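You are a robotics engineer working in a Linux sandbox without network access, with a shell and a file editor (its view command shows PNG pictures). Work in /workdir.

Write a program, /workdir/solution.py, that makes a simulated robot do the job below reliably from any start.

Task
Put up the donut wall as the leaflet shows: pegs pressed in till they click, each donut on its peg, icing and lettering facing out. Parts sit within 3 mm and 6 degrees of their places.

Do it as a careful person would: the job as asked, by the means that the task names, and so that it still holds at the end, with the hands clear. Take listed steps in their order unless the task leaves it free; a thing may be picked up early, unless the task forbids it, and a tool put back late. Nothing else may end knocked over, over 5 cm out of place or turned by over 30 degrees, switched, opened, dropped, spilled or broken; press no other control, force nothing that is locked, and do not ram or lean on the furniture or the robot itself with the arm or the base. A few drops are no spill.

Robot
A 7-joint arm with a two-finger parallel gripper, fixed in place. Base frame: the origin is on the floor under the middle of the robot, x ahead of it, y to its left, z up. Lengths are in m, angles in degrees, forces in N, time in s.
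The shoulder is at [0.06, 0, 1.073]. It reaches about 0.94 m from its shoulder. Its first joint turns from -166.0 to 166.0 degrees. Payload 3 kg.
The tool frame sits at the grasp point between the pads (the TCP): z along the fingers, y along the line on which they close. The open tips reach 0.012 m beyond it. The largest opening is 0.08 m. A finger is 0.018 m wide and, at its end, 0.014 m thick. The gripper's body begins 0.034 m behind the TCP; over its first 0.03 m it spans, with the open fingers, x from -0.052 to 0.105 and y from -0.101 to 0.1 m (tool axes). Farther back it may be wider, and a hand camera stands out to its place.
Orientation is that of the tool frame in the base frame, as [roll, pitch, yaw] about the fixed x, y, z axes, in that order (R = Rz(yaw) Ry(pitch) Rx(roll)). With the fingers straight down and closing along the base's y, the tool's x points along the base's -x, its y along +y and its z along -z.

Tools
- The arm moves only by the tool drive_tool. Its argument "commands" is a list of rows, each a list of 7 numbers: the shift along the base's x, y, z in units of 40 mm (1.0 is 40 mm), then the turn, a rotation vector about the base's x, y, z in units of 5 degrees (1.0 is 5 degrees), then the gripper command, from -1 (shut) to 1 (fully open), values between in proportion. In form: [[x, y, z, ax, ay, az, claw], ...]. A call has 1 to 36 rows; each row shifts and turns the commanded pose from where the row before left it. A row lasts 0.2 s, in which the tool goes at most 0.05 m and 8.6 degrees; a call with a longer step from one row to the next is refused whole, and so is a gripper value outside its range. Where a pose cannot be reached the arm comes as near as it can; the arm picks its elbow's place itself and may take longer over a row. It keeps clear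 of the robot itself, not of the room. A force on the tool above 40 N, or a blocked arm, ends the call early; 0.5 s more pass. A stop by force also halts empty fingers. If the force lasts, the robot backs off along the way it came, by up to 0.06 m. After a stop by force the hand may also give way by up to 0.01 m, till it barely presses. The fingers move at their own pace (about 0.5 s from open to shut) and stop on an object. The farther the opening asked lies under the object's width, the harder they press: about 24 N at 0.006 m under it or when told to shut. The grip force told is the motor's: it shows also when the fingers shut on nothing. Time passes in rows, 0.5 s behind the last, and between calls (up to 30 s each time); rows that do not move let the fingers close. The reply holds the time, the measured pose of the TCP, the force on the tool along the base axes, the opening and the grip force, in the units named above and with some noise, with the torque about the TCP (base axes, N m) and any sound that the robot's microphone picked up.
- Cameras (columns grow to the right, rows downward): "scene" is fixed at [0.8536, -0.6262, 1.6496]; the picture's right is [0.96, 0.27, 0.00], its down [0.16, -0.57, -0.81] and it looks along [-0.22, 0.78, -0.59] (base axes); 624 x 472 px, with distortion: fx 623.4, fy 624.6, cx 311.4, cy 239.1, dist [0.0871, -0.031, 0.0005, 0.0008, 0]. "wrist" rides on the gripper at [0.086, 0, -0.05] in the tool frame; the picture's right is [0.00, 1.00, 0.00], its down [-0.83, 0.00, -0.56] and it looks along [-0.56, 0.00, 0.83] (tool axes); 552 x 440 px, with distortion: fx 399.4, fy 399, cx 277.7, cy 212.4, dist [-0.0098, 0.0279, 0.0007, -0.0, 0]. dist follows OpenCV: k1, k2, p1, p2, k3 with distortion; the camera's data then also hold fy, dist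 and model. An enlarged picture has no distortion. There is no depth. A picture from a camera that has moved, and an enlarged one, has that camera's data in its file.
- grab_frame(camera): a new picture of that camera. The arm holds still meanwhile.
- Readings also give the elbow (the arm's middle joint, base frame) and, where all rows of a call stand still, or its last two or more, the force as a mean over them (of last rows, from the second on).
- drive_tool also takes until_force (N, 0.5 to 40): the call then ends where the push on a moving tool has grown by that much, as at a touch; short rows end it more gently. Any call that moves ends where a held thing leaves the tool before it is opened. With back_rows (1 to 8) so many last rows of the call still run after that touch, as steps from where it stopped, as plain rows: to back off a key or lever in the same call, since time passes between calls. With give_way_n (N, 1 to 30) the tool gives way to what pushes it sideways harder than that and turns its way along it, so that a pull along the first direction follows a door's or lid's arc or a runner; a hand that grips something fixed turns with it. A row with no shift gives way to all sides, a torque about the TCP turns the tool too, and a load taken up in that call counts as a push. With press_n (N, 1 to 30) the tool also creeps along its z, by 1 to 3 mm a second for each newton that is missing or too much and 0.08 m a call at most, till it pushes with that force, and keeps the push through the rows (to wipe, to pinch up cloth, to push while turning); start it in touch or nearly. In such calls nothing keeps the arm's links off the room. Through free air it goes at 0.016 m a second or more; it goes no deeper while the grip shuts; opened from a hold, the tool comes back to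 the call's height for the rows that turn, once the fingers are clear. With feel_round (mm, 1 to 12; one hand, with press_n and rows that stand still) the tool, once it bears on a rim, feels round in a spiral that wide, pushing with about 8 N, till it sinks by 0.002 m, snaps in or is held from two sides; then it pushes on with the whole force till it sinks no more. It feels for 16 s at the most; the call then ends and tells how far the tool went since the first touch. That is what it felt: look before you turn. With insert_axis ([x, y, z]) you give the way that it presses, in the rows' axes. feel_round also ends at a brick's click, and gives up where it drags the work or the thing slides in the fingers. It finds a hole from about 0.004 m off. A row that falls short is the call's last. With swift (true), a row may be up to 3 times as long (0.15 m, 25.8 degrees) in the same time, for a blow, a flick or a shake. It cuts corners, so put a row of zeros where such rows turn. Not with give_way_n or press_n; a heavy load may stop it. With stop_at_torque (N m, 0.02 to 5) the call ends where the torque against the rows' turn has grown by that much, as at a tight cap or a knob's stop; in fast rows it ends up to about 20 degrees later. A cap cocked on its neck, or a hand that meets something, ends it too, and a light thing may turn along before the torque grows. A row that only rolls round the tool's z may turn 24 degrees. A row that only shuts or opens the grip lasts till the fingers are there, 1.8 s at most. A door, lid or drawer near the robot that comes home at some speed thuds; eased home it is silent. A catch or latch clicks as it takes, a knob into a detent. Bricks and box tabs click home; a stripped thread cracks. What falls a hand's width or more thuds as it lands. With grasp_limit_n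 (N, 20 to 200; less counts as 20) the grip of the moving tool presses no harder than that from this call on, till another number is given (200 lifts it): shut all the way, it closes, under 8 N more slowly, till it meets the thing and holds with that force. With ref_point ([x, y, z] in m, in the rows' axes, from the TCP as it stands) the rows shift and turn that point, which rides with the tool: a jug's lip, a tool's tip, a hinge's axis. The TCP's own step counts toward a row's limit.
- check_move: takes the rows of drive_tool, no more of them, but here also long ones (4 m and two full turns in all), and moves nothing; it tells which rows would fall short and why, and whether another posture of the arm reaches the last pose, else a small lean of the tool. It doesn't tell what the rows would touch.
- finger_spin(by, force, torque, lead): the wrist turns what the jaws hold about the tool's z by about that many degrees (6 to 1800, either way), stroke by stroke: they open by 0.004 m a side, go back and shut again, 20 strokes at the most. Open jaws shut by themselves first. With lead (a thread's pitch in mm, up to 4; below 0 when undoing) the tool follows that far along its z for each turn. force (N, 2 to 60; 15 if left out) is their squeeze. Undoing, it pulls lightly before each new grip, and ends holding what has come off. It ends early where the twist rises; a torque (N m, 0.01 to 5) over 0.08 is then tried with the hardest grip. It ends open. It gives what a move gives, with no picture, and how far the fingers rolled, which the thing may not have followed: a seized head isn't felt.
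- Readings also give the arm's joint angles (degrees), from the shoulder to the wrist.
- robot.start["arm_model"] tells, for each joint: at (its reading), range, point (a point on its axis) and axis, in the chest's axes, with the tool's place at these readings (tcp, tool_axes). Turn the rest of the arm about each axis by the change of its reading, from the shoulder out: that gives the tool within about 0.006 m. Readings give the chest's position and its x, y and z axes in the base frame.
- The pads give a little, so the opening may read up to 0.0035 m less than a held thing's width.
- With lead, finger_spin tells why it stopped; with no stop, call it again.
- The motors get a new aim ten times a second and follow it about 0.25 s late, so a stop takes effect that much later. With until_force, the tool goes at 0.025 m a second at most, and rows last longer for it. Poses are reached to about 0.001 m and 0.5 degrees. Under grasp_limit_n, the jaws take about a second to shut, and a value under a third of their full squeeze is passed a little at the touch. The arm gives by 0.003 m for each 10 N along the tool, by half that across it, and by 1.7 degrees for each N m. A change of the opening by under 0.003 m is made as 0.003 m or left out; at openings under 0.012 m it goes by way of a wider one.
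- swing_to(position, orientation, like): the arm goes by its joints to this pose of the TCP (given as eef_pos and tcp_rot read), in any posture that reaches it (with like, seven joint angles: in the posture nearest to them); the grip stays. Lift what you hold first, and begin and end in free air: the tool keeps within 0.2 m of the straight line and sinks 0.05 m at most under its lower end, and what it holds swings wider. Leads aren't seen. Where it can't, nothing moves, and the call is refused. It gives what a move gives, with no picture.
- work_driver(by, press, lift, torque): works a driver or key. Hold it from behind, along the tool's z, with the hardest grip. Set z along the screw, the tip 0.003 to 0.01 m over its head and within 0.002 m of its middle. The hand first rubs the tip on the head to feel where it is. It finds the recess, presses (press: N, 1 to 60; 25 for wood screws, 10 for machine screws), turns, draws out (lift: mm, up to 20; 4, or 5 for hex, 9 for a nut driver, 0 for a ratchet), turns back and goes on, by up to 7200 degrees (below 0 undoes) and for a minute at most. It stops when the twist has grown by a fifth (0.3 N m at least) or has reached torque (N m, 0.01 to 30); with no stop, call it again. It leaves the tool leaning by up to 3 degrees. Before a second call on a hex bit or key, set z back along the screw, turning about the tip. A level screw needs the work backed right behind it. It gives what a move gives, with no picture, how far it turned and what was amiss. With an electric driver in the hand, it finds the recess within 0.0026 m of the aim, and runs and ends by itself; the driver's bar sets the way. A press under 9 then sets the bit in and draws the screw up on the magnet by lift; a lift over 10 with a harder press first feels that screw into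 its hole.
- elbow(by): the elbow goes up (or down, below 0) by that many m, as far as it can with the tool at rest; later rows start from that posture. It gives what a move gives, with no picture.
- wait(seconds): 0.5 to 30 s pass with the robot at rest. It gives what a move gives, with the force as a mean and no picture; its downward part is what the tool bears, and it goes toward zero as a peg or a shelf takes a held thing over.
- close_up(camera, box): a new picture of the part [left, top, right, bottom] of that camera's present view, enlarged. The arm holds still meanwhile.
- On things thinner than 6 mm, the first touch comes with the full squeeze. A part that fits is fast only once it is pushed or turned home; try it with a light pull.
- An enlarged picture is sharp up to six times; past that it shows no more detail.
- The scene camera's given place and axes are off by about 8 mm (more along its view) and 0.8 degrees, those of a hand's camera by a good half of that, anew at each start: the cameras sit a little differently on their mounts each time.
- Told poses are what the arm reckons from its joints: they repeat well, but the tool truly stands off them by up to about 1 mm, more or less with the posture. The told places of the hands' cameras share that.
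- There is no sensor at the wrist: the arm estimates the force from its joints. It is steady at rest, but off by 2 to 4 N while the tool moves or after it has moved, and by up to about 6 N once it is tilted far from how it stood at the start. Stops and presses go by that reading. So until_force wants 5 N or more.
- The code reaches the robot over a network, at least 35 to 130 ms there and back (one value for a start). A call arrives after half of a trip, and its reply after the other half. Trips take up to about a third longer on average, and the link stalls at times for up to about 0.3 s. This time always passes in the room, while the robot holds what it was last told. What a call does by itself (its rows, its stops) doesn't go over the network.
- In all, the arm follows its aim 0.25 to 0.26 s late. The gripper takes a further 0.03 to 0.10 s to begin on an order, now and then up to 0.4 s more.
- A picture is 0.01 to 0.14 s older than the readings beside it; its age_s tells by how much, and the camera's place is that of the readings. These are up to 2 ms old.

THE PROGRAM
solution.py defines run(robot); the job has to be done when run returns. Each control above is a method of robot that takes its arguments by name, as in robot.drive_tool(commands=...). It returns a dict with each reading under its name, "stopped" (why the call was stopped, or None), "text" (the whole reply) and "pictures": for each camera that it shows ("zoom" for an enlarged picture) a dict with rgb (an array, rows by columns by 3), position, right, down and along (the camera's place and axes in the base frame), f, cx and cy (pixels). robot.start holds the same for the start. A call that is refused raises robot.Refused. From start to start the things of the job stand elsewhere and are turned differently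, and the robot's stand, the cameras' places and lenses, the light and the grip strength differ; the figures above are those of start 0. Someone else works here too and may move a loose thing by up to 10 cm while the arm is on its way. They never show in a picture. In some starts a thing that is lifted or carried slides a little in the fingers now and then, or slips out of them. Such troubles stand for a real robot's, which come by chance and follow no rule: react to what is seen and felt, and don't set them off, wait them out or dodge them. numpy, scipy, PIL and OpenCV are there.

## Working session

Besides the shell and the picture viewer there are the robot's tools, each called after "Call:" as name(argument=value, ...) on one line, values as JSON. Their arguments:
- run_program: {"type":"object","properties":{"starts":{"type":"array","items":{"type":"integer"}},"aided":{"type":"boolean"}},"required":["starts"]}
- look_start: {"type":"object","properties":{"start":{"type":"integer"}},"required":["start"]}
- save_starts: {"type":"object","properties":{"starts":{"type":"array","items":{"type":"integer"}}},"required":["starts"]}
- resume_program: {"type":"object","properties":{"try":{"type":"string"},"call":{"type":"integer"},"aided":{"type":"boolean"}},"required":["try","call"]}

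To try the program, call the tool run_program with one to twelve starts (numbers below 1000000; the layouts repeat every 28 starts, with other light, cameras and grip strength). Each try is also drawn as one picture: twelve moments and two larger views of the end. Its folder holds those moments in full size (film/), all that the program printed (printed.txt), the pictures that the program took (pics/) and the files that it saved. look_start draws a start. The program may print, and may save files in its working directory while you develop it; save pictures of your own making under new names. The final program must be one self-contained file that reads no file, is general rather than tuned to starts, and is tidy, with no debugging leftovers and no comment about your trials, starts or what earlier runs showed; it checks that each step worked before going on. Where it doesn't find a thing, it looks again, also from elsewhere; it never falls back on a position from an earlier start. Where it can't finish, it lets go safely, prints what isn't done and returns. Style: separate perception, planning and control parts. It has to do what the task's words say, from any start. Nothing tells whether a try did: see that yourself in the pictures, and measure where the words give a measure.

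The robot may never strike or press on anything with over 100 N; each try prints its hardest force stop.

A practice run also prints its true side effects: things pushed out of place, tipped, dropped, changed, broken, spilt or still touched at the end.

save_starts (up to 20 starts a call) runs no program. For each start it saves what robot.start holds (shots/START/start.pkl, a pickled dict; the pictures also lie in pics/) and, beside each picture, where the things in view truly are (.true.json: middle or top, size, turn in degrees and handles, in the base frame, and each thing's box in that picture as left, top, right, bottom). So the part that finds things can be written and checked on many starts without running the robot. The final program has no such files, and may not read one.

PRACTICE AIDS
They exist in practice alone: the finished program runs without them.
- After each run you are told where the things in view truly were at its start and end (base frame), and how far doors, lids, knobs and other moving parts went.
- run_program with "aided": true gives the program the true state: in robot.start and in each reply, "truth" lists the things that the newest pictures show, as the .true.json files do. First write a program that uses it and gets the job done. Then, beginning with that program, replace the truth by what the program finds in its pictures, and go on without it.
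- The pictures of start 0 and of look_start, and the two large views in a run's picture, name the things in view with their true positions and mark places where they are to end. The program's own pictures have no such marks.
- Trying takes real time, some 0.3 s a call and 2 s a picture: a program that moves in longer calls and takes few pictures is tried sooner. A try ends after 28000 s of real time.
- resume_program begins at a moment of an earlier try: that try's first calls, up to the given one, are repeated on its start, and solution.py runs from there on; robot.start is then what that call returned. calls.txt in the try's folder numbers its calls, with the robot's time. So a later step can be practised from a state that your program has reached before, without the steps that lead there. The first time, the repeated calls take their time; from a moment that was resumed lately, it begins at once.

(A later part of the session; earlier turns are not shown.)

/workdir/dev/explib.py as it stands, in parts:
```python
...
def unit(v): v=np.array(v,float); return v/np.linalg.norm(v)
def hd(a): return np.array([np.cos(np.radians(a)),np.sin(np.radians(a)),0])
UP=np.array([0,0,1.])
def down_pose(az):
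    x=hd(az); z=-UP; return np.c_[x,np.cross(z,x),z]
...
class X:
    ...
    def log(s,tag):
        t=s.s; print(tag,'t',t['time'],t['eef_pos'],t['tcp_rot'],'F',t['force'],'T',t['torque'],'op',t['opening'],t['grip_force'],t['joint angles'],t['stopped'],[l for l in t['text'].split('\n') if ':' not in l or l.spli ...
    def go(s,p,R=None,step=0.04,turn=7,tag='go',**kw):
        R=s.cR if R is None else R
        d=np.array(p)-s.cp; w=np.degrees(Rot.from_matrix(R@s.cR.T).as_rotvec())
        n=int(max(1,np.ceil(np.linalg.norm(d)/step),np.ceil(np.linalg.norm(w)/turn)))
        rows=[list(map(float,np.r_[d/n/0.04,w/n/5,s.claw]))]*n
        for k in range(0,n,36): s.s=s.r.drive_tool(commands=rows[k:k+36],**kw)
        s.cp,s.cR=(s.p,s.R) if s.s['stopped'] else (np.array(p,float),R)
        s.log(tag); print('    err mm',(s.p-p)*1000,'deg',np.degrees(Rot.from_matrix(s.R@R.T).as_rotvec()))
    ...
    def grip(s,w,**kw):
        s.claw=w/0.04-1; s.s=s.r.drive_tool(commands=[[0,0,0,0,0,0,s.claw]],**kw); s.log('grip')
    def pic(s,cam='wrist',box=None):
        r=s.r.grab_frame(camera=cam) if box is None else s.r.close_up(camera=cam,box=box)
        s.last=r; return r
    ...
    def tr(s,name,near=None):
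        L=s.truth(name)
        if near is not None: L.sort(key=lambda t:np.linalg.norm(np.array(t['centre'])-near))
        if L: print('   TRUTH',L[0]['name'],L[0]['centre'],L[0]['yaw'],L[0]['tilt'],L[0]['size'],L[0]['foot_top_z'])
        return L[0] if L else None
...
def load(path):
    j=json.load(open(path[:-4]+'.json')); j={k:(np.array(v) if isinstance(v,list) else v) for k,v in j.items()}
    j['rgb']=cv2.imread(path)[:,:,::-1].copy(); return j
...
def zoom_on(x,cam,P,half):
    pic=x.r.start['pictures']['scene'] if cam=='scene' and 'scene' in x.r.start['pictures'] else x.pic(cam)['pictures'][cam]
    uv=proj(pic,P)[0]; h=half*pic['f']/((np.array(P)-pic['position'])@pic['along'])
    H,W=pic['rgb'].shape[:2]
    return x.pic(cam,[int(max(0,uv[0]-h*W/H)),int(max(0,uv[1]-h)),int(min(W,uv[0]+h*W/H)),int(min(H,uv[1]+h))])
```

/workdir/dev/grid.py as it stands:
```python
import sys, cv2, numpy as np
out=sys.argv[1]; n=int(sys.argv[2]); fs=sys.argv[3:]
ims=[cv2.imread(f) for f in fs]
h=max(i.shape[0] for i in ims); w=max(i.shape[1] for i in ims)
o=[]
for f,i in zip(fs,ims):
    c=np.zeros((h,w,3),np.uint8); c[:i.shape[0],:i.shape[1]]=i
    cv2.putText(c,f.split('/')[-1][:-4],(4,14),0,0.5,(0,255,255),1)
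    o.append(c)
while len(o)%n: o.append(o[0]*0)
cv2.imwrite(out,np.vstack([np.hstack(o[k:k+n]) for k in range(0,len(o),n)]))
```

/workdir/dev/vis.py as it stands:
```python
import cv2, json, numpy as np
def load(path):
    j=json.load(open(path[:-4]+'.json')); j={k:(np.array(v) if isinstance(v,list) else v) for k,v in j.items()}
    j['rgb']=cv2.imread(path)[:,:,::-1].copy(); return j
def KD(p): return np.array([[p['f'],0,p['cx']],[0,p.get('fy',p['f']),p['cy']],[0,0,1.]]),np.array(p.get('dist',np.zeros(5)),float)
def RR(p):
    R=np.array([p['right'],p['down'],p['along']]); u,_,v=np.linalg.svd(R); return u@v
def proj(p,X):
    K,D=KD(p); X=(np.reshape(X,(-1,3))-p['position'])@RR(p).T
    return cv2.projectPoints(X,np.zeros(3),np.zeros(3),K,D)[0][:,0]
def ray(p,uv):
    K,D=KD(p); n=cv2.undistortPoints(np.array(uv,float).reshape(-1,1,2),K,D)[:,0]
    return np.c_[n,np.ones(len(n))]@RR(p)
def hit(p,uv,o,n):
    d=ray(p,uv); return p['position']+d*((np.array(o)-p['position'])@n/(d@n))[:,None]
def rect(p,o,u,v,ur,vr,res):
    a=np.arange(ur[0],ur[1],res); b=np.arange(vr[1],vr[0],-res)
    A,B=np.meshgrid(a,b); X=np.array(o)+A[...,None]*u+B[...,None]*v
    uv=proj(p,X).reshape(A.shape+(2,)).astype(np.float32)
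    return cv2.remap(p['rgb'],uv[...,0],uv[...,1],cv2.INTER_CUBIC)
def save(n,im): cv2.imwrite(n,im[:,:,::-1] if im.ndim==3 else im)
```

View /workdir/dev/g.png

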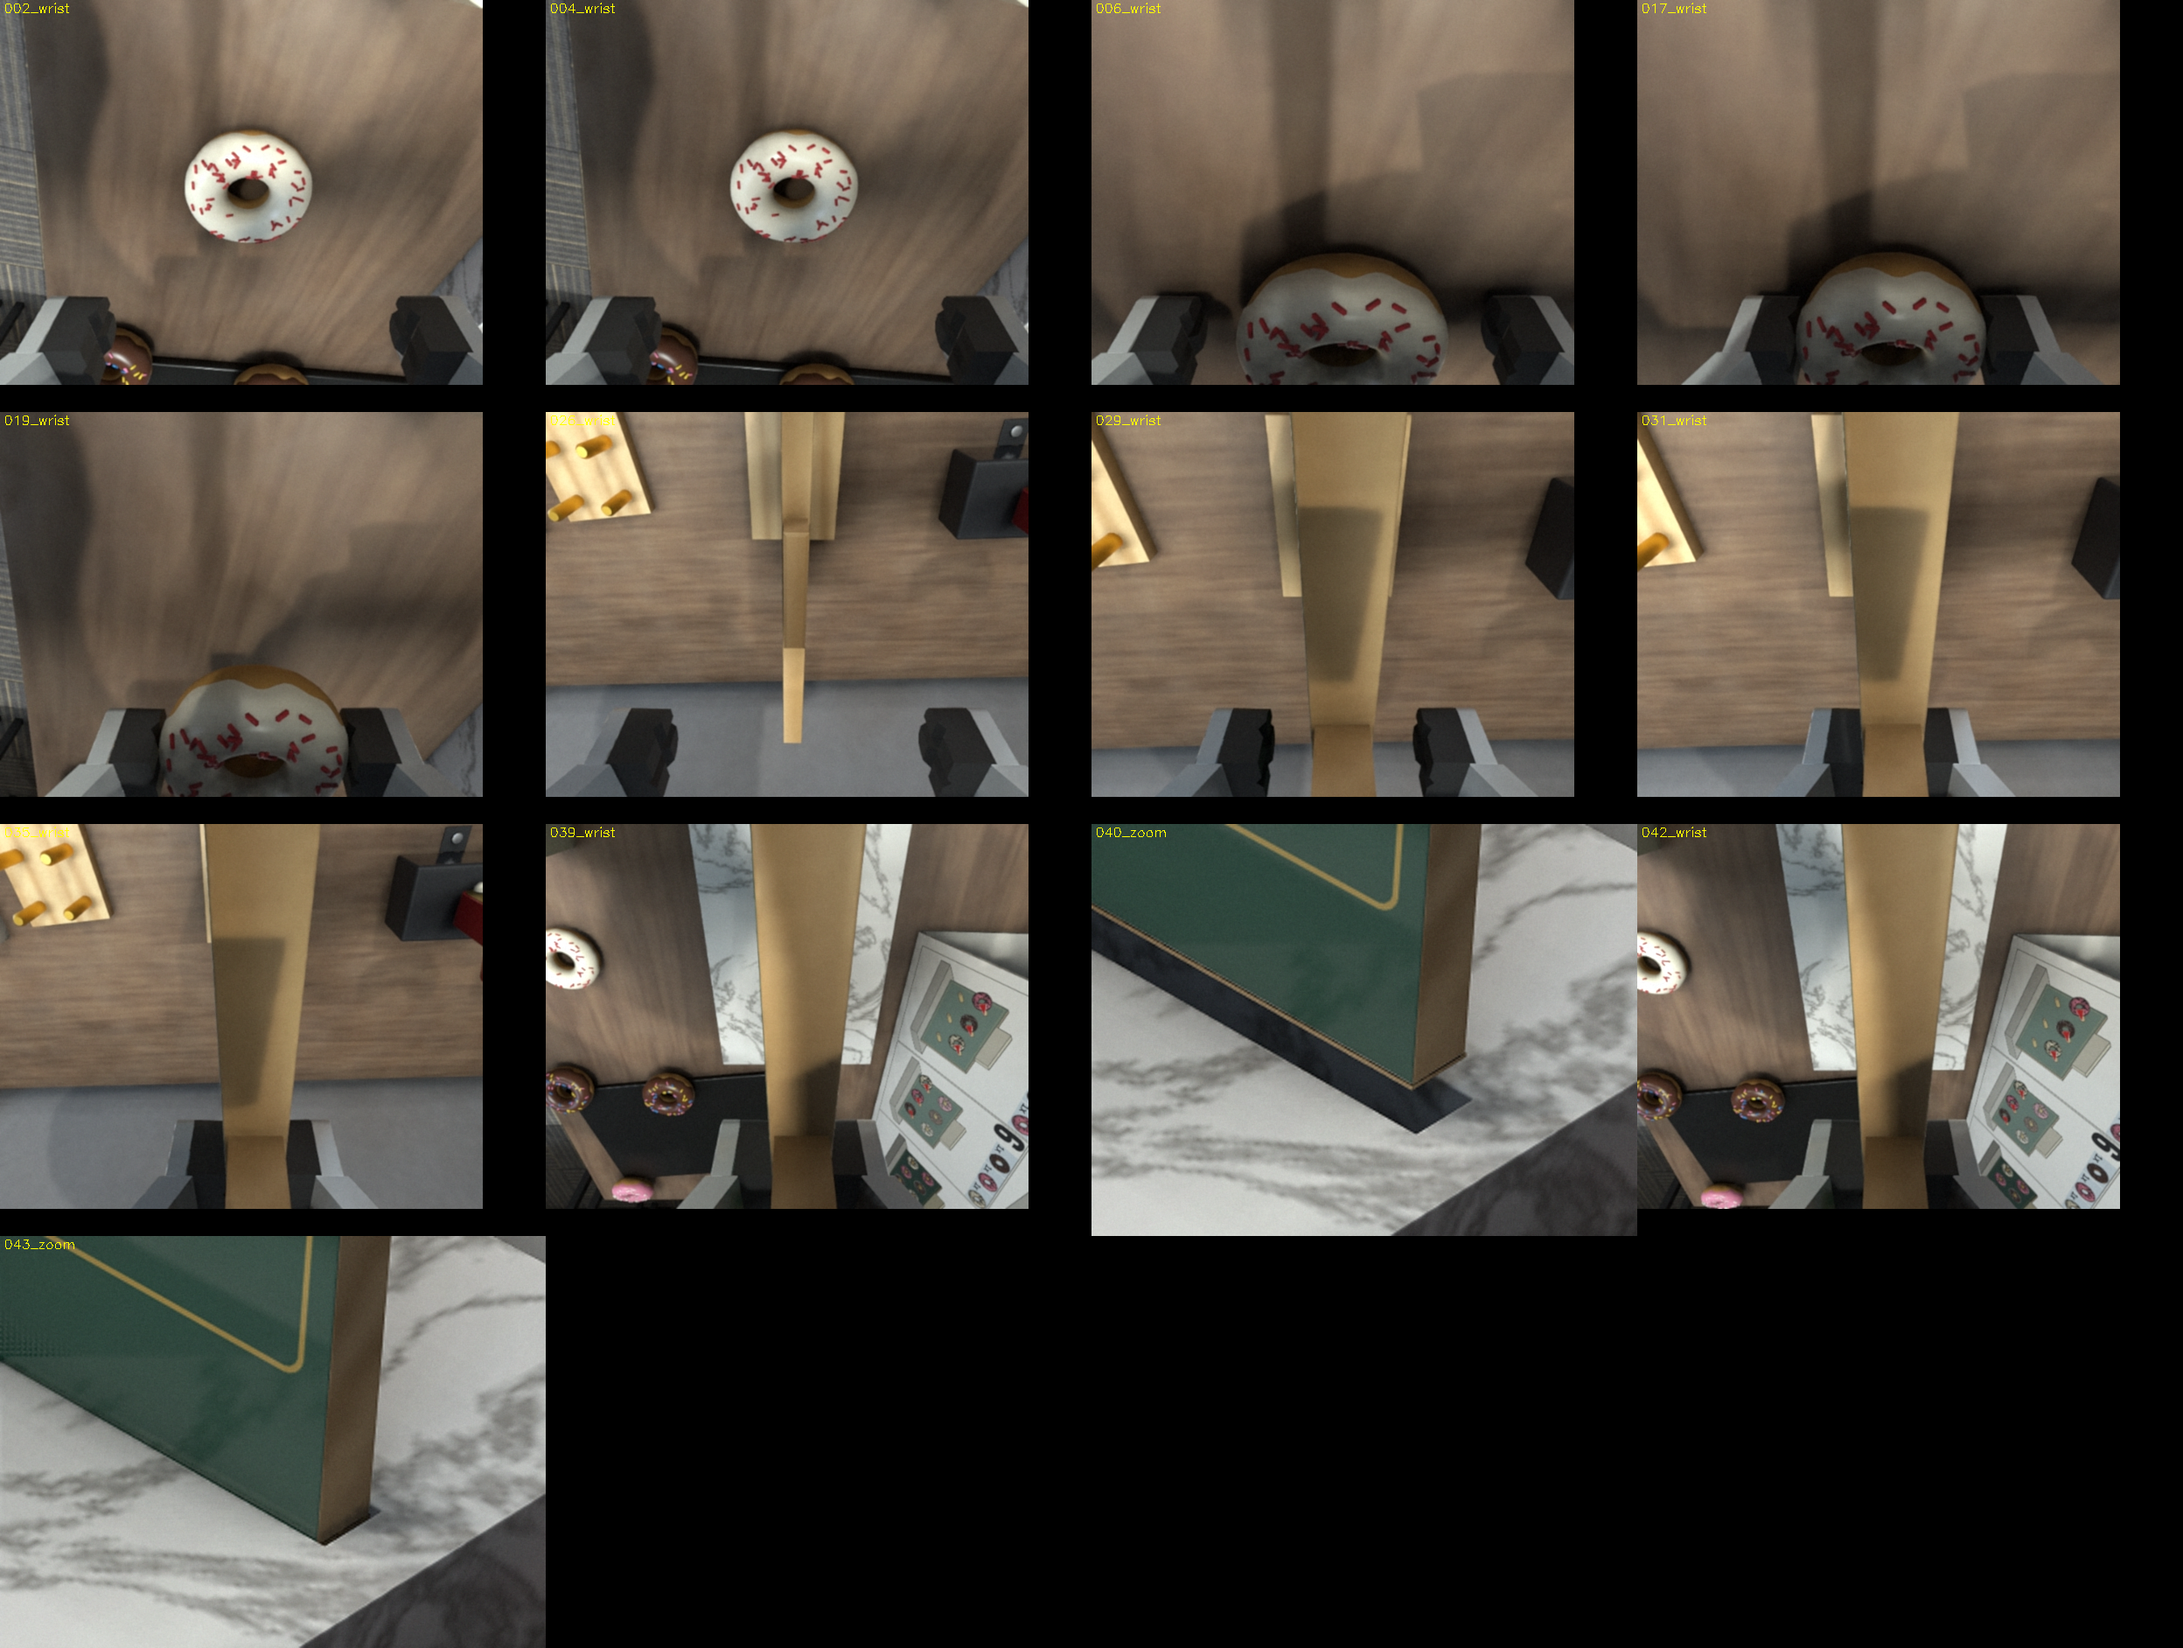

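```bash
cd /workdir; cat >> dev/explib.py <<'E'
def press(x,n,rows=10,**kw):
    x.s=x.r.drive_tool(commands=[[0,0,0,0,0,0,x.claw]]*rows,press_n=n,**kw); x.log('press'); x.cp,x.cR=x.p,x.R
E
cat > dev/e4.py <<'E'
def run(robot):
    x=X(robot); f=hd(45); l=hd(135); s=0.575*f-0.115*l-0.004*f; Rs=down_pose(135)
    print(robot.start.keys())
    press(x,10); x.pic(); x.tr('peg board')
    press(x,18); x.pic(); x.tr('peg board')
    x.grip(0.04); x.pic(); x.tr('peg board')
    x.go(x.p+[0,0,0.12],Rs); x.pic(); x.tr('peg board')
    g=np.array([0.301,0.288,0.773]); Rg=down_pose(123)
    x.go(g+[0,0,0.29],Rg); x.grip(0.05)
    for k in range(2):
        x.go(g+[0,0,0.1],Rg); x.pic(); t=x.tr('sign'); g[:2]=t['centre'][:2]; Rg=down_pose(t['yaw']+180)
    x.go(g,Rg); x.pic(); x.tr('sign'); x.grip(0); x.go(g+[0,0,0.28],Rg); x.pic(); x.tr('sign')
    sc=pickle.load(open('/workdir/shots/16/start.pkl','rb'))['pictures']['scene'] if 0 else x.pic('scene')['pictures']['scene']
    P=np.array([0.45,-0.1,1.05]); z=unit(sc['position']-P); z=unit(z*[1,1,0]+[0,0,0.1]); xx=np.cross(UP,z); xx=unit(xx)*(1 if xx[0]<0 else -1); R=np.c_[xx,np.cross(z,xx),z]
    x.go(P,down_pose(180)); x.go(P,R); zoom_on(x,'scene',P+0.03*z,0.055)
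    x.go(P,down_pose(180)); x.go(s+[0,0,1.05],Rs); x.go(s+[0,0,1.003],Rs); x.pic(); x.tr('sign')
    x.go(s+[0,0,0.97],Rs,step=0.003,until_force=10); x.pic(); x.tr('sign'); press(x,15); x.pic(); x.tr('sign')
    x.grip(0.05); x.go(x.p+[0,0,0.08]); x.pic(); x.tr('sign'); zoom_on(x,'scene',s+[0,0,0.96],0.06)
E
cat dev/kin.py dev/explib.py dev/e4.py > solution.py
```

```text
(no output)
```

Call:
resume_program(try="007_start16", call=35, aided=true)

```text
start 16: the program ran to its end; ended at 81 s after 37 calls; force stops 0; side effects: none; picture: runs/008_start16/film.png
truly, at the start (base frame, m): peg board middle [0.206, 0.624, 0.856], turned 43.0 degrees; donut sign middle [0.301, 0.288, 0.761], turned -57.0 degrees; pink ring donut middle [0.701, 0.143, 0.756], turned -38.0 degrees; brown ring donut middle [0.534, 0.085, 0.757], turned 17.0 degrees; white ring donut middle [0.381, 0.155, 0.75], turned 29.0 degrees; white ring donut middle [0.752, 0.061, 0.755], turned 15.0 degrees; pink ring donut middle [0.609, -0.114, 0.755], turned 158.0 degrees; brown ring donut middle [0.453, 0.012, 0.755], turned -71.0 degrees; donut peg middle [0.27, 0.448, 0.773], turned -41.0 degrees; donut peg middle [0.301, 0.485, 0.773], turned -41.0 degrees; donut peg middle [0.333, 0.521, 0.773], turned -41.0 degrees; donut peg middle [0.306, 0.417, 0.773], turned -41.0 degrees; donut peg middle [0.338, 0.453, 0.773], turned -41.0 degrees; donut peg middle [0.369, 0.49, 0.773], turned -41.0 degrees; slate platter middle [0.605, 0.042, 0.743], turned -39.0 degrees; marble foot middle [0.488, 0.325, 0.756], turned -45.0 degrees
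truly, at the end (base frame, m): peg board middle [0.486, 0.322, 0.856], turned -45.0 degrees; donut sign middle [0.486, 0.323, 0.969], turned -45.0 degrees; pink ring donut middle [0.701, 0.143, 0.756], turned -38.0 degrees; brown ring donut middle [0.534, 0.085, 0.757], turned 17.0 degrees; white ring donut middle [0.382, 0.156, 0.75], turned 29.0 degrees; white ring donut middle [0.752, 0.061, 0.755], turned 15.0 degrees; pink ring donut middle [0.609, -0.114, 0.755], turned 158.0 degrees; brown ring donut middle [0.453, 0.012, 0.755], turned -71.0 degrees; donut peg middle [0.27, 0.448, 0.773], turned -41.0 degrees; donut peg middle [0.301, 0.485, 0.773], turned -41.0 degrees; donut peg middle [0.333, 0.521, 0.773], turned -41.0 degrees; donut peg middle [0.306, 0.417, 0.773], turned -41.0 degrees; donut peg middle [0.338, 0.453, 0.773], turned -41.0 degrees; donut peg middle [0.369, 0.49, 0.773], turned -41.0 degrees; marble foot middle [0.488, 0.325, 0.756], turned -45.0 degrees; peg holder middle [0.319, 0.469, 0.748], turned -41.0 degrees
9.9] F [-0.6, 0.2, -0.1] T [-0.04, 0.1, 0.14] op 0.02 43.3 [32.9, -34.4, -44.7, 147.3, -27.1, 60.9, 7.5] None [] []
    err mm [-4.1  1.7 -8.1] deg [-0.1005 -0.5999 -0.1005]
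go t 62.9 [0.4466, -0.0976, 1.042] [-82.9, -0.1, -175.0] F [0.2, -1.7, -0.2] T [0.18, -0.2, -0.3] op 0.02 42.9 [24.5, 0.6, -5.4, 150.3, -81.0, 103.0, 60.9] None [] []
    err mm [-3.4  2.4 -8. ] deg [-0.2849  0.0771  0.6912]
go t 66.6 [0.4461, -0.0973, 1.0421] [-180.0, 0.7, 179.8] F [0.2, 0.0, -0.2] T [0.1, -0.04, 0.04] op 0.02 42.8 [30.6, -33.2, -42.6, 147.5, -25.2, 60.0, 6.2] None [] []
    err mm [-3.9  2.7 -7.9] deg [-0.0012 -0.7    -0.2   ]
go t 70.2 [0.4821, 0.3241, 1.0419] [-179.9, 0.5, 134.9] F [-0.5, 0.1, -0.3] T [-0.01, -0.06, 0.19] op 0.02 42.9 [46.8, -0.8, -9.1, 124.0, -0.8, 56.9, 83.3] None [] []
    err mm [-2.9753  1.6593 -8.1   ] deg [-0.4245 -0.2825 -0.1004]
go t 72.1 [0.4818, 0.325, 0.9948] [-179.8, 0.6, 134.9] F [-0.8, -0.7, -0.2] T [0.1, -0.08, 0.13] op 0.02 43.3 [46.4, 2.7, -8.7, 127.2, -0.2, 50.2, 83.0] None [] []
    err mm [-3.2753  2.5593 -8.2   ] deg [-0.5659 -0.2823 -0.101 ]
   TRUTH donut sign [0.484, 0.322, 0.991] -45.0 0 [0.13, 0.02, 0.042] [0.97, 1.012]
go t 75.0 [0.4821, 0.3246, 0.9734] [180.0, 0.7, 134.9] F [0.1, -0.2, 1.1] T [0.02, -0.01, 0.03] op 0.02 43.2 [46.1, 4.5, -8.4, 128.5, 0.0, 46.8, 82.9] stopped in row 11: the force on the tool changed by as much as was asked; the commanded pose now lies on the row's line, as far along as the tool got ["stopped in row 11: the force on the tool changed by as much as was asked; the commanded pose now lies on the row's line, as far along as the tool got"] []
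    err mm [-2.9753  2.1593  3.4   ] deg [-0.4954 -0.4945 -0.1   ]
   TRUTH donut sign [0.485, 0.322, 0.969] -45.0 0 [0.13, 0.02, 0.042] [0.948, 0.99]
press t 77.7 [0.4827, 0.3255, 0.9731] [179.7, 0.7, 134.9] F [-0.1, -1.6, 14.2] T [0.02, 0.11, 0.12] op 0.02 43.2 [46.0, 4.6, -8.3, 128.5, 0.0, 46.6, 82.9] None [] []
   TRUTH donut sign [0.486, 0.323, 0.969] -45.0 0 [0.13, 0.02, 0.042] [0.948, 0.99]
grip t 79.3 [0.4827, 0.3255, 0.973] [179.7, 0.7, 134.9] F [-1.1, 0.2, -0.1] T [0.11, -0.04, 0.08] op 0.05 0.1 [46.0, 4.6, -8.3, 128.6, 0.0, 46.5, 82.9] None [] []
go t 80.4 [0.4815, 0.3253, 1.0457] [-179.7, 0.8, 135.0] F [0.2, 0.0, 0.6] T [-0.03, 0.07, 0.04] op 0.05 0.0 [45.6, -1.0, -7.7, 123.6, -1.1, 57.6, 83.5] None [] []
    err mm [-1.2 -0.2 -7.3] deg [-0.4946  0.3539  0.0921]
   TRUTH donut sign [0.486, 0.323, 0.969] -45.0 0 [0.13, 0.02, 0.042] [0.948, 0.99]
```

```bash
cd /workdir; cut -c1-260 runs/008_start16/printed.txt | head -28; python3 dev/grid.py dev/g.png 4 $(ls runs/008_start16/pics/*.png | tail -n 12 )
```

```text
dict_keys(['stopped', 'text', 'time', 'eef_pos', 'tcp_rot', 'force', 'torque', 'opening', 'grip_force', 'joint angles', 'elbow', "joints allow a turn about the tool's z of", 'chest position', 'chest axes', 'stopped in row 6', 'truth', 'pictures', 'arm_model'])
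press t 38.9 [0.4863, 0.3213, 0.9584] [179.9, -0.4, 135.1] F [2.7, -5.1, 6.6] T [0.29, 0.25, 0.01] op 0.012 43.1 [9.3, 6.9, 27.9, 128.8, -3.9, 45.1, 84.7] None [] []
   TRUTH peg board [0.485, 0.322, 0.877] -45.0 90 [0.26, 0.216, 0.012] [0.767, 0.987]
press t 41.6 [0.4882, 0.3197, 0.9567] [179.8, -0.7, 135.1] F [5.3, -8.6, 14.5] T [0.16, 0.5, 0.08] op 0.012 43.3 [9.1, 7.2, 27.8, 128.8, -3.8, 44.8, 84.3] None [] []
   TRUTH peg board [0.486, 0.321, 0.875] -45.0 90 [0.26, 0.216, 0.012] [0.764, 0.987]
grip t 43.3 [0.4881, 0.3196, 0.9568] [179.9, -0.8, 135.1] F [0.5, 0.1, 0.1] T [-0.02, 0.23, 0.0] op 0.04 0.0 [9.1, 7.1, 27.7, 128.8, -3.6, 44.9, 84.1] None [] []
   TRUTH peg board [0.491, 0.317, 0.867] -45.0 90 [0.26, 0.216, 0.012] [0.748, 0.986]
go t 44.8 [0.4842, 0.3225, 1.0699] [-179.9, 0.7, 135.0] F [-0.4, 0.4, -0.1] T [0.0, -0.06, -0.02] op 0.04 0.1 [9.4, -2.7, 27.8, 121.5, 0.6, 60.9, 81.8] None [] []
    err mm [-3.9  2.9 -6.9] deg [-0.5657 -0.4243 -0.0006]
   TRUTH peg board [0.491, 0.317, 0.867] -45.0 90 [0.26, 0.216, 0.012] [0.748, 0.986]
go t 47.4 [0.2976, 0.2917, 1.0553] [-179.9, 0.7, 123.0] F [-1.1, -0.2, 0.7] T [0.11, -0.09, -0.02] op 0.04 0.0 [19.0, -33.8, 30.2, 149.6, 17.8, 61.9, 93.1] None [] []
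    err mm [-3.4  3.7 -7.7] deg [-0.6415 -0.2974 -0.0006]
grip t 49.0 [0.2977, 0.2905, 1.0556] [-179.9, 0.7, 123.0] F [-0.3, 0.2, 0.8] T [0.02, 0.09, -0.06] op 0.05 0.1 [19.0, -33.9, 30.1, 149.7, 17.8, 62.0, 93.0] None [] []
go t 50.6 [0.2974, 0.291, 0.8656] [-179.9, 0.8, 123.0] F [-1.2, 1.1, 0.8] T [-0.06, -0.05, -0.03] op 0.05 0.1 [9.7, -5.0, 43.0, 160.5, 6.8, 23.7, 103.3] None [] []
    err mm [-3.6  3.  -7.4] deg [-0.7254 -0.3518 -0.0007]
   TRUTH donut sign [0.301, 0.288, 0.761] -57.0 0 [0.13, 0.02, 0.042] [0.74, 0.782]
go t 51.6 [0.2973, 0.2907, 0.8652] [-179.9, 0.7, 123.0] F [-1.1, 0.9, 0.0] T [-0.05, -0.03, 0.02] op 0.05 0.1 [9.8, -5.0, 43.0, 160.6, 6.9, 23.6, 103.2] None [] []
    err mm [-3.7  2.7 -7.8] deg [-0.6415 -0.2974 -0.0006]
   TRUTH donut sign [0.301, 0.288, 0.761] -57.0 0 [0.13, 0.02, 0.042] [0.74, 0.782]
go t 53.2 [0.2985, 0.2913, 0.7655] [-179.9, 0.7, 123.0] F [0.6, 0.6, 0.8] T [-0.15, 0.16, 0.08] op 0.05 0.0 [45.7, 17.9, 2.1, 157.1, -13.7, 5.5, 118.4] None [] []
    err mm [-2.5  3.3 -7.5] deg [-0.6415 -0.2974 -0.0006]
   TRUTH donut sign [0.301, 0.288, 0.761] -57.0 0 [0.13, 0.02, 0.042] [0.74, 0.782]
grip t 54.4 [0.2981, 0.2912, 0.7654] [-179.9, 0.7, 123.0] F [0.5, -0.2, 0.5] T [-0.03, 0.15, 0.09] op 0.02 42.6 [45.7, 17.9, 2.1, 157.2, -13.8, 5.4, 118.5] None [] []
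go t 56.4 [0.2976, 0.2902, 1.0448] [-179.8, 0.7, 123.0] F [-0.4, -0.2, -0.9] T [0.03, 0.05, 0.01] op 0.02 42.8 [42.8, -29.0, 7.9, 151.3, 3.8, 57.9, 104.6] None [] []
    err mm [-3.4  2.2 -8.2] deg [-0.696  -0.2135 -0.0012]
   TRUTH donut sign [0.3, 0.287, 1.041] -57.0 0 [0.13, 0.02, 0.042] [1.02, 1.062]
go t 59.5 [0.4459, -0.0983, 1.0419] [-179.9, 0.6, 179.9] F [-0.6, 0.2, -0.1] T [-0.04, 0.1, 0.14] op 0.02 43.3 [32.9, -34.4, -44.7, 147.3, -27.1, 60.9, 7.5] None [] []
    err mm [-4.1  1.7 -8.1] deg [-0.1005 -0.5999 -0.1005]
```

View /workdir/dev/g.png

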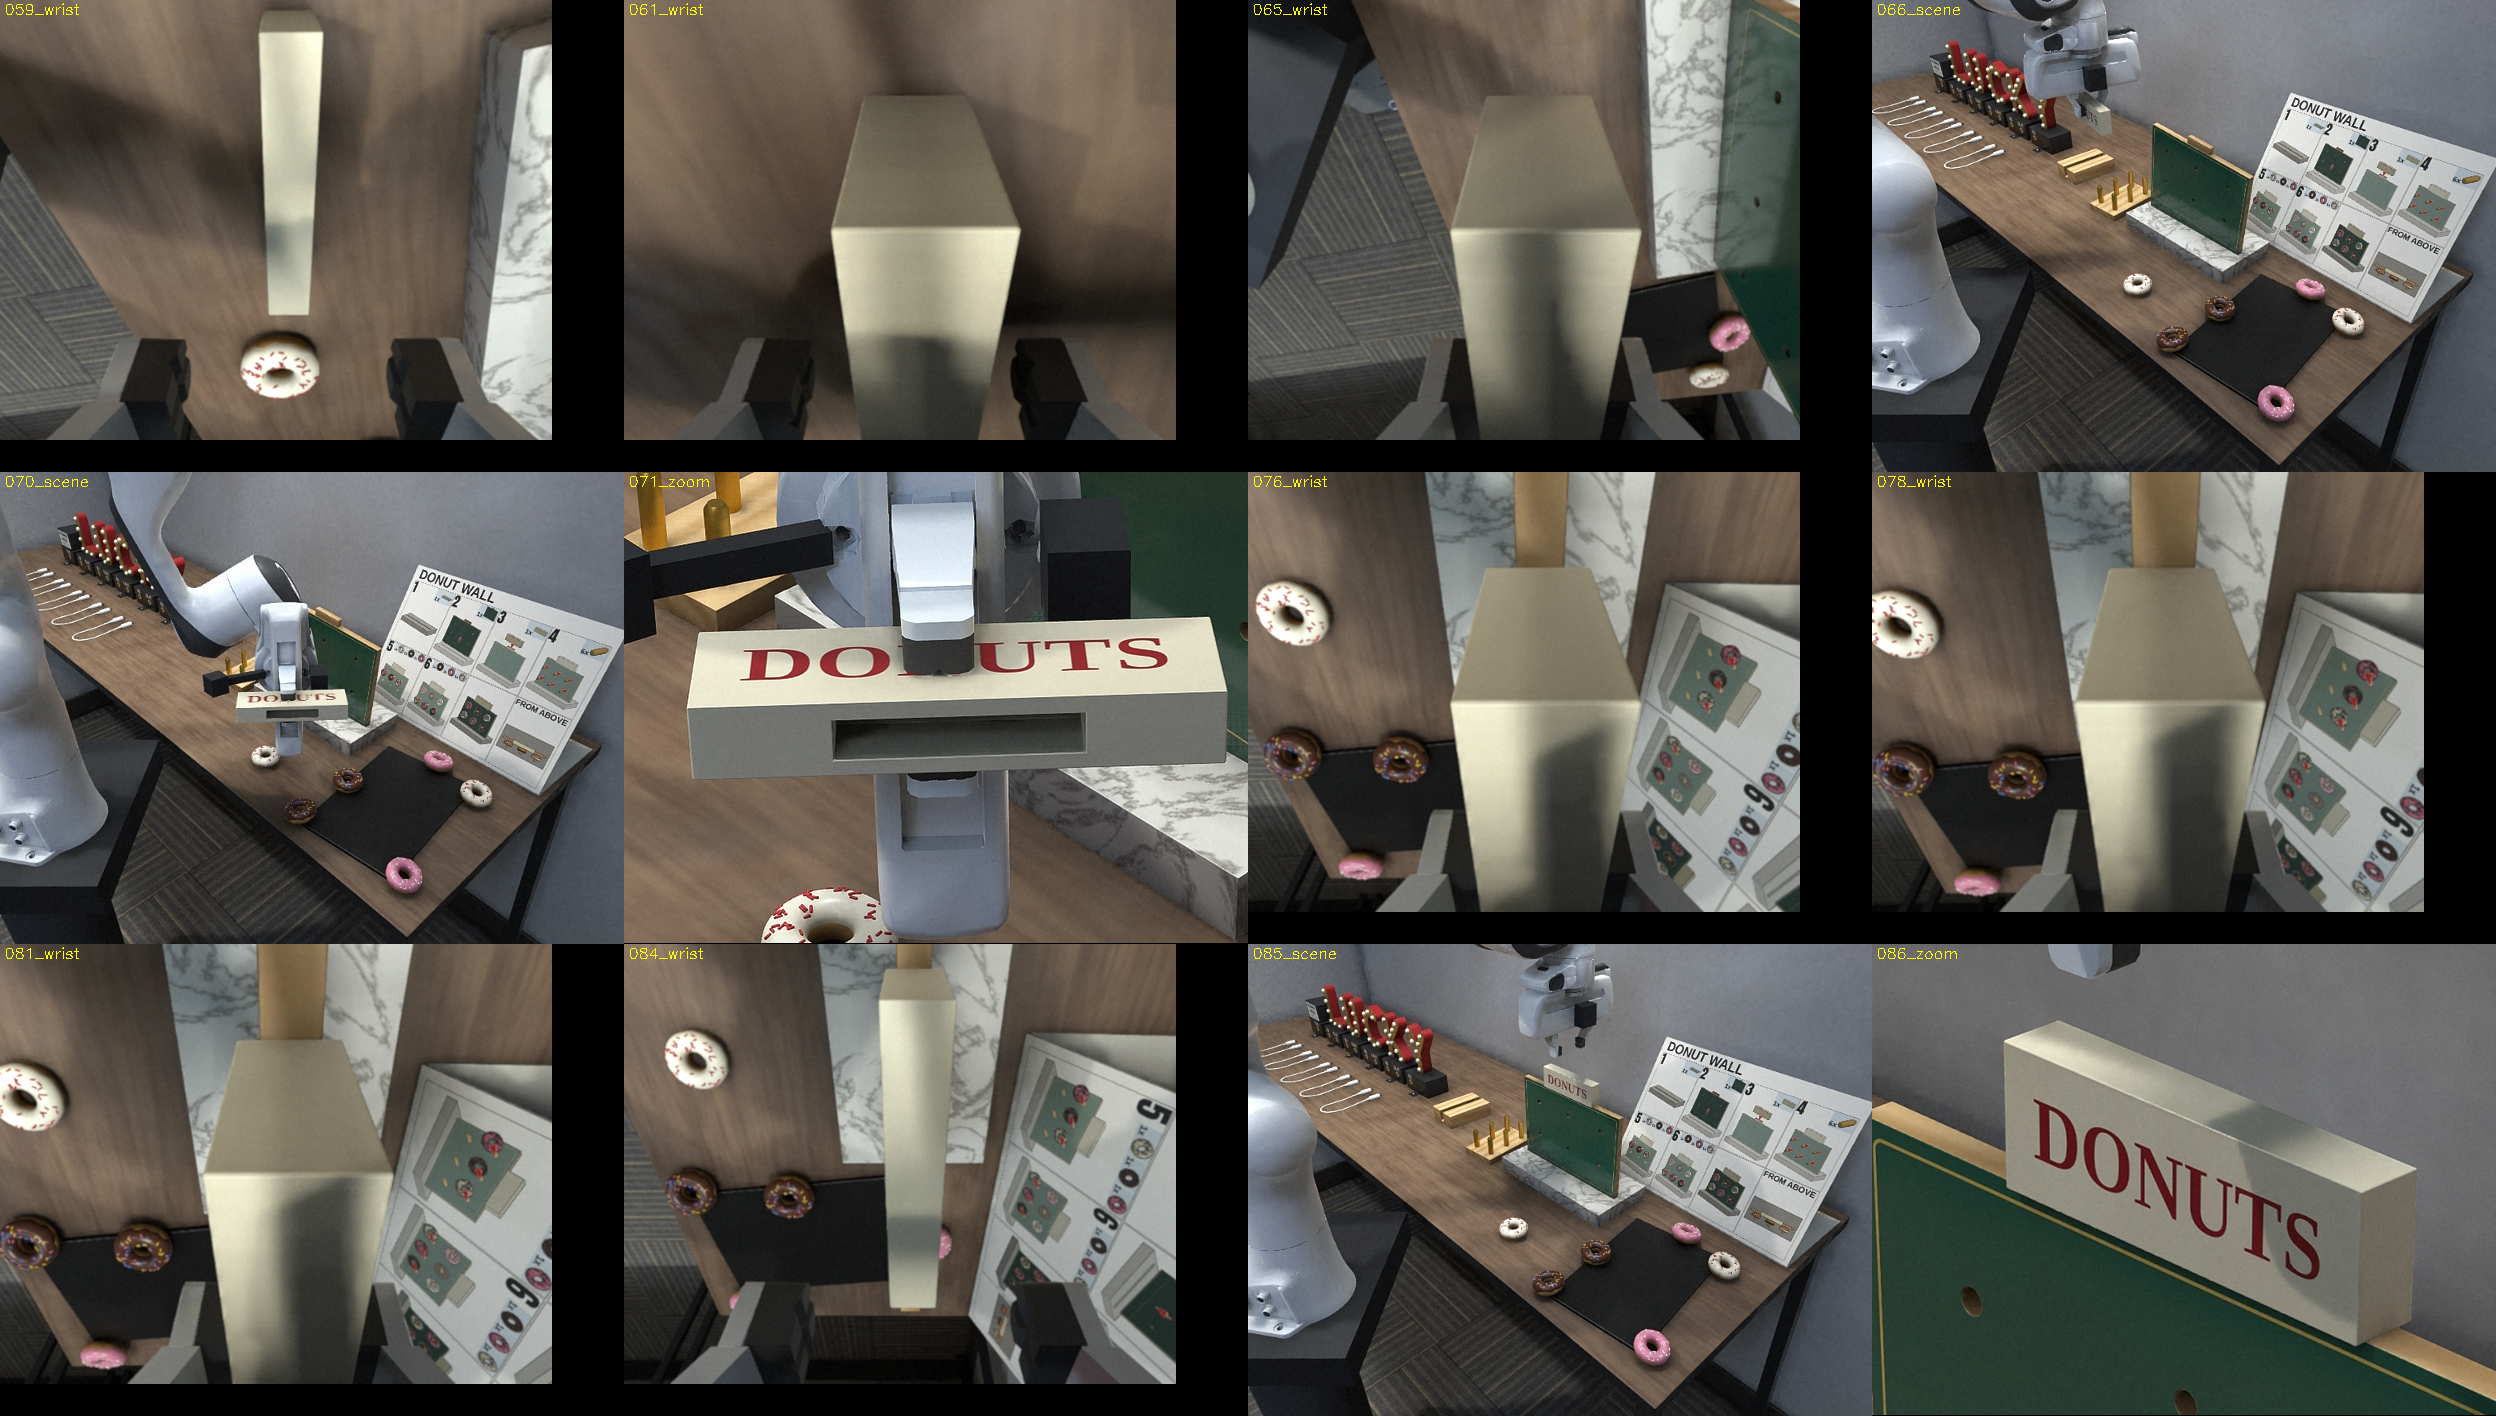

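```bash
cd /workdir; tail -3 runs/008_start16/calls.txt; cat >> dev/kin.py <<'E'
def _rot(a,i,j):
    a=np.asarray(a,float); M=np.zeros(a.shape+(3,3)); c,s=np.cos(a),np.sin(a)
    M[...,3-i-j,3-i-j]=1; M[...,i,i]=c; M[...,j,j]=c; M[...,j,i]=s; M[...,i,j]=-s
    return M
def Rz(a): return _rot(a,0,1)
def Ry(a): return _rot(a,2,0)
def Rx(a): return _rot(a,1,2)
SH=np.array([0.06,0,1.073]); UA=np.array([0.0825,0,0.316]); FA=np.array([-0.0825,0,0.384]); HA=np.array([-0.088,0,0.207])
LIM=np.radians([[-164.0, 164.0], [-99.0, 99.0], [-164.0, 164.0], [6.0, 174.0], [-164.0, 164.0], [-33.0, 179.0], [-209.0, 119.0]])
def fk(q):
    q=np.asarray(q); U=Rz(q[...,0])@Ry(q[...,1])@Rz(q[...,2]); E=SH+U@UA; F=U@Ry(q[...,3]); W=E+F@FA
    F5=F@Rz(q[...,4]); G=F5@Ry(q[...,5]); return W+G@HA,G@Rz(q[...,6]),E,W
def postures(p,R,step=1.0):
    q7=np.arange(LIM[6,0],LIM[6,1],np.radians(step)); G=R@Rz(-q7); v=p-G@HA-SH
    a,b=np.linalg.norm(UA),np.linalg.norm(FA); c=((v*v).sum(1)-a*a-b*b)/(2*a*b)
    q4=np.arccos(np.clip(c,-1,1))+np.arctan2(UA[0],UA[2])-np.arctan2(FA[0],FA[2])
    w=Ry(-q4)@UA+FA; g=np.einsum('nji,nj->ni',G,v); s5=-g[:,1]/w[:,0]
    ok=(np.abs(c)<1)&(np.abs(s5)<=1); q7,G,q4,w,g,s5=[t[ok] for t in (q7,G,q4,w,g,s5)]
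    out=[]; wrap=lambda x:(x+np.pi)%(2*np.pi)-np.pi
    for q5 in (np.arcsin(s5),wrap(np.pi-np.arcsin(s5))):
        q6=wrap(np.arctan2(w[:,0]*np.cos(q5),w[:,2])-np.arctan2(g[:,0],g[:,2]))
        U=G@Ry(-q6)@Rz(-q5)@Ry(-q4)
        for s in (1,-1):
            out.append(np.c_[np.arctan2(s*U[:,1,2],s*U[:,0,2]),s*np.arccos(np.clip(U[:,2,2],-1,1)),np.arctan2(s*U[:,2,1],-s*U[:,2,0]),q4,q5,q6,q7])
    Q=np.vstack(out); return Q[margin(Q)>0]
def margin(Q): return np.minimum(Q-LIM[:,0],LIM[:,1]-Q).min(-1)
E
cat > dev/t4.py <<'E'
import sys; sys.path.insert(0,'dev')
from kin import *
from vis import *
import pickle,time
np.set_printoptions(precision=3,suppress=True,linewidth=170)
s=pickle.load(open('shots/8/start.pkl','rb')); print('pole',hit(s['pictures']['scene'],[[70,362]],[0,0,.74],np.array([0,0,1.])))
print('stand',hit(s['pictures']['scene'],[[238,390],[95,432],[5,345]],[0,0,.74],np.array([0,0,1.])))
s=pickle.load(open('shots/25/start.pkl','rb')); print('pole',hit(s['pictures']['scene'],[[101,232],[190,262],[98,362]],[0,0,.74],np.array([0,0,1.])))
for foot,az in (([0.488,0.325],45),([0.417,0.467],45),([0.559,0.537],45),([0.629,0.467],45),([0.629,0.537],45),([0.625,0.135],0),([0.74,-0.1],0)):
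  f=np.array([np.cos(np.radians(az)),np.sin(np.radians(az)),0]); l=np.array([-f[1],f[0],0])
  print(foot)
  for side in (0.085,0,-0.085):
    for z in (0.906,0.83):
      line=''
      for back in (0.03,0.11):
        p=np.r_[foot,z]+side*l-back*f
        R=np.c_[[0,0,1],np.cross(f,[0,0,1]),f]
        t=time.time();Q=postures(p,R); P,RR_,E,W=fk(Q); assert len(Q)==0 or np.abs(P-p).max()<1e-6
        for sg in (1,-1):
            ok=(Q[:,4]*sg>0)&(W[:,2]>z+0.0)&(E[:,2]>1.0)&(Q[:,1]>0)
            if ok.any():
                i=np.argmax(np.where(ok,margin(Q),-1)); line+=' | %2d '%np.degrees(margin(Q[i]))+str(np.degrees(Q[i]).round().astype(int))
            else: line+=' | none'
      print('  ',side,z,line)
E
python3 dev/t4.py
```

```text
70 80.5 s grab_frame
71 80.6 s grab_frame
72 80.7 s close_up
pole [[-0.163  0.182  0.74 ]]
stand [[ 0.16  -0.126  0.74 ]
 [-0.17  -0.052  0.74 ]
 [-0.288  0.329  0.74 ]]
pole [[-0.144  0.166  0.74 ]
 [ 0.174  0.202  0.74 ]
 [ 0.174 -0.132  0.74 ]]
[0.488, 0.325]
   0.085 0.906  | 14 [-53  84  65 153 150  58 -70] | 15 [ 146   83  -66  152 -148   54   68] | 10 [-70  89  57 164 140  52 -77] |  8 [ 155   70  -63  165 -142   59   59]
   0.085 0.83  | 21 [-41  76  54 148 142  68 -57] | 23 [ 134   75  -55  147 -140   65   55] | 16 [-58  83  47 158 130  62 -65] | 16 [ 148   77  -49  158 -130   62   59]
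   0 0.906  | 18 [-62  79  68 149 145  46 -60] | 12 [ 134   86  -64  153 -152   68   74] | 14 [-81  84  64 159 138  38 -66] |  9 [ 147   90  -55  165 -142   66   80]
   0 0.83  | 27 [-50  72  55 145 136  58 -48] | 18 [ 122   80  -54  148 -146   76   62] | 19 [-69  79  52 154 125  49 -55] | 15 [ 134   83  -46  158 -134   76   68]
   -0.085 0.906  | 26 [-65  66  69 144 137  42 -40] |  8 [ 118   90  -64  152 -155   81   78] | 20 [-85  78  70 153 130  30 -48] | 10 [ 123   88  -57  163 -148   88   79]
   -0.085 0.83  | 33 [-53  64  55 140 130  54 -34] | 13 [ 109   86  -55  146 -150   87   67] | 24 [-74  73  57 149 118  43 -40] | 17 [ 108   81  -47  157 -146   98   66]
[0.417, 0.467]
   0.085 0.906  |  6 [-24  92  67 143 158  77 -78] | 22 [ 141   55  -65  137 -141   49   30] | 10 [-28  88  62 156 154  86 -77] | 21 [ 142   33  -59  152 -138   65   15]
   0.085 0.83  | 10 [-16  88  58 138 153  81 -67] | 29 [ 134   64  -55  132 -134   53   32] | 14 [-18  84  52 150 149  91 -67] | 28 [ 135   49  -46  146 -131   66   24]
   0 0.906  |  9 [-38  89  67 145 155  65 -75] | 15 [ 145   81  -69  140 -148   44   61] | 14 [-46  85  62 158 150  70 -74] | 17 [ 146   50  -67  157 -145   62   36]
   0 0.83  | 15 [-28  84  57 140 149  72 -63] | 24 [ 134   74  -58  137 -140   55   48] | 20 [-33  78  51 152 144  79 -62] | 24 [ 140   64  -53  150 -135   63   43]
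   -0.085 0.906  | 12 [-49  86  68 143 152  53 -70] | 11 [ 137   87  -68  144 -152   55   71] | 17 [-60  81  64 157 146  55 -68] | 16 [ 147   81  -64  157 -147   58   68]
   -0.085 0.83  | 19 [-38  79  57 139 144  62 -56] | 18 [ 127   79  -57  139 -145   64   57] | 22 [-48  76  53 151 137  65 -57] | 22 [ 136   76  -52  152 -138   68   58]
[0.559, 0.537]
   0.085 0.906  |  3 [-16  95  74 115 160  57 -76] | 13 [ 124   84  -72  109 -150   35   56] |  5 [-26  94  71 132 158  64 -77] | 15 [ 135   79  -70  126 -149   40   54]
   0.085 0.83  |  8 [-10  91  65 111 156  61 -63] | 20 [ 115   78  -59  107 -144   45   40] | 10 [-19  89  62 127 153  68 -65] | 23 [ 127   75  -59  123 -141   49   43]
   0 0.906  |  5 [-25  93  74 115 158  48 -72] |  8 [ 120   91  -74  114 -156   42   68] |  7 [-36  91  71 131 156  53 -73] |  9 [ 131   89  -71  130 -154   47   69]
   0 0.83  | 11 [-18  87  63 111 152  54 -57] | 14 [ 112   84  -62  110 -149   49   52] | 14 [-28  84  61 127 150  60 -59] | 17 [ 122   81  -60  126 -147   55   54]
   -0.085 0.906  |  9 [-32  89  74 112 154  39 -65] |  4 [ 112   94  -74  115 -159   51   74] | 11 [-44  87  71 128 152  43 -66] |  6 [ 122   91  -71  132 -157   58   74]
   -0.085 0.83  | 16 [-23  82  62 109 147  47 -48] | 10 [ 106   89  -64  111 -154   56   60] | 19 [-34  79  60 125 145  53 -50] | 12 [ 114   85  -61  127 -151   64   61]
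[0.629, 0.467]
   0.085 0.906  |  6 [-26  92  74 115 158  46 -71] |  7 [ 118   91  -74  114 -157   44   69] |  8 [-37  90  71 131 156  52 -72] |  9 [ 130   89  -71  130 -155   49   70]
   0.085 0.83  | 12 [-19  86  63 111 151  53 -56] | 13 [ 111   85  -63  110 -150   50   54] | 15 [-29  84  61 127 149  59 -58] | 16 [ 121   82  -60  127 -148   57   55]
   0 0.906  | 10 [-32  88  73 112 153  38 -63] |  4 [ 111   94  -74  116 -160   53   74] | 12 [-44  86  71 128 152  42 -64] |  6 [ 121   92  -71  132 -157   59   75]
   0 0.83  | 17 [-24  81  61 109 147  47 -46] |  9 [ 104   89  -64  111 -154   57   61] | 20 [-35  79  60 125 144  51 -49] | 12 [ 113   86  -61  127 -152   65   62]
   -0.085 0.906  | 18 [-34  79  70 107 146  33 -46] |  2 [ 101   96  -75  114 -162   61   77] | 19 [-46  73  69 123 144  38 -44] |  4 [ 109   95  -71  131 -160   69   78]
   -0.085 0.83  | 23 [-26  75  58 104 140  42 -33] |  6 [  95   92  -65  109 -158   64   65] | 26 [-38  72  58 120 137  47 -36] |  8 [ 103   91  -62  125 -155   73   67]
[0.629, 0.537]
   0.085 0.906  |  3 [-15  95  76 104 160  47 -73] |  9 [ 114   89  -74  101 -154   35   62] |  5 [-26  93  73 122 159  54 -74] | 10 [ 126   88  -73  118 -154   40   65]
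   0.085 0.83  |  9 [ -9  89  65 100 155  52 -58] | 16 [ 106   83  -62   98 -148   43   45] | 11 [-19  88  63 118 153  59 -61] | 17 [ 118   81  -61  115 -146   49   49]
   0 0.906  |  7 [-21  91  75 102 157  39 -66] |  5 [ 108   93  -75  104 -159   43   70] |  8 [-34  90  73 120 156  45 -69] |  6 [ 120   92  -73  122 -157   50   72]
   0 0.83  | 13 [-14  85  63  99 150  46 -50] | 11 [ 102   88  -64  100 -153   49   55] | 15 [-25  83  62 117 149  52 -53] | 12 [ 113   86  -63  118 -151   56   58]
   -0.085 0.906  | 13 [-25  85  72  98 151  32 -54] |  2 [ 100   96  -76  104 -161   51   75] | 13 [-38  83  71 116 150  38 -56] |  4 [ 110   94  -73  122 -160   59   76]
   -0.085 0.83  | 19 [-17  80  59  96 145  41 -38] |  7 [  94   91  -66   99 -157   55   61] | 20 [-29  77  60 113 143  47 -42] |  8 [ 104   90  -64  117 -155   63   64]
[0.625, 0.135]
   0.085 0.906  |  5 [-59  93  67 143 159  86 -79] | 32 [ 106   66  -69  134 -132   37   31] |  8 [-61  91  62 155 155  96 -79] | 29 [ 123   69  -72  145 -124   33   32]
   0.085 0.83  |  8 [-52  90  58 137 156  89 -69] | 36 [  93   61  -53  131 -127   51   24] | 11 [-53  87  53 149 152 100 -69] | 33 [ 111   65  -56  141 -118   47   27]
   0 0.906  |  8 [-75  90  66 147 156  75 -77] | 21 [ 104   70  -69  140 -142   43   46] | 12 [-80  86  60 160 151  82 -76] | 22 [ 121   76  -69  151 -136   37   51]
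   0 0.83  | 13 [-66  86  57 142 151  80 -66] | 29 [  94   69  -57  136 -134   53   39] | 17 [-68  81  50 154 147  90 -65] | 26 [ 110   72  -56  147 -125   48   43]
   -0.085 0.906  | 10 [-89  87  66 148 153  62 -73] | 15 [ 101   83  -68  145 -149   48   65] | 13 [-99  85  61 161 146  64 -74] | 17 [ 115   81  -65  157 -142   46   65]
   -0.085 0.83  | 17 [-78  81  56 143 146  70 -61] | 23 [  89   75  -57  141 -141   59   51] | 19 [-87  80  50 155 139  74 -63] | 22 [ 103   77  -53  152 -132   57   55]
[0.74, -0.1]
   0.085 0.906  |  8 [-81  90  72 125 155  47 -70] |  7 [  79   91  -72  126 -157   50   72] | 11 [-93  87  69 140 152  51 -70] | 10 [  89   88  -69  141 -154   55   72]
   0.085 0.83  | 15 [-73  83  62 121 148  54 -55] | 13 [  71   85  -62  122 -150   57   58] | 19 [-82  79  58 136 145  60 -55] | 17 [  79   81  -58  137 -147   63   58]
   0 0.906  | 13 [-86  82  71 121 151  40 -57] |  4 [  69   94  -72  126 -159   60   76] | 16 [-97  77  70 136 147  43 -55] |  7 [  77   91  -68  142 -156   67   76]
   0 0.83  | 21 [-77  77  60 118 143  48 -44] |  9 [  62   89  -63  122 -154   65   64] | 24 [-88  74  58 133 139  53 -45] | 13 [  69   85  -58  137 -151   73   64]
   -0.085 0.906  | 22 [-88  75  69 116 142  34 -41] |  2 [  57   95  -73  124 -161   69   78] | 25 [-100   69   69  131  139   39  -38] |  4 [  64   94  -69  139 -159   78   79]
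   -0.085 0.83  | 28 [-79  71  56 113 136  45 -30] |  6 [  51   92  -64  119 -158   72   67] | 31 [-90  67  56 128 132  49 -31] |  9 [  57   90  -60  134 -155   82   68]
```

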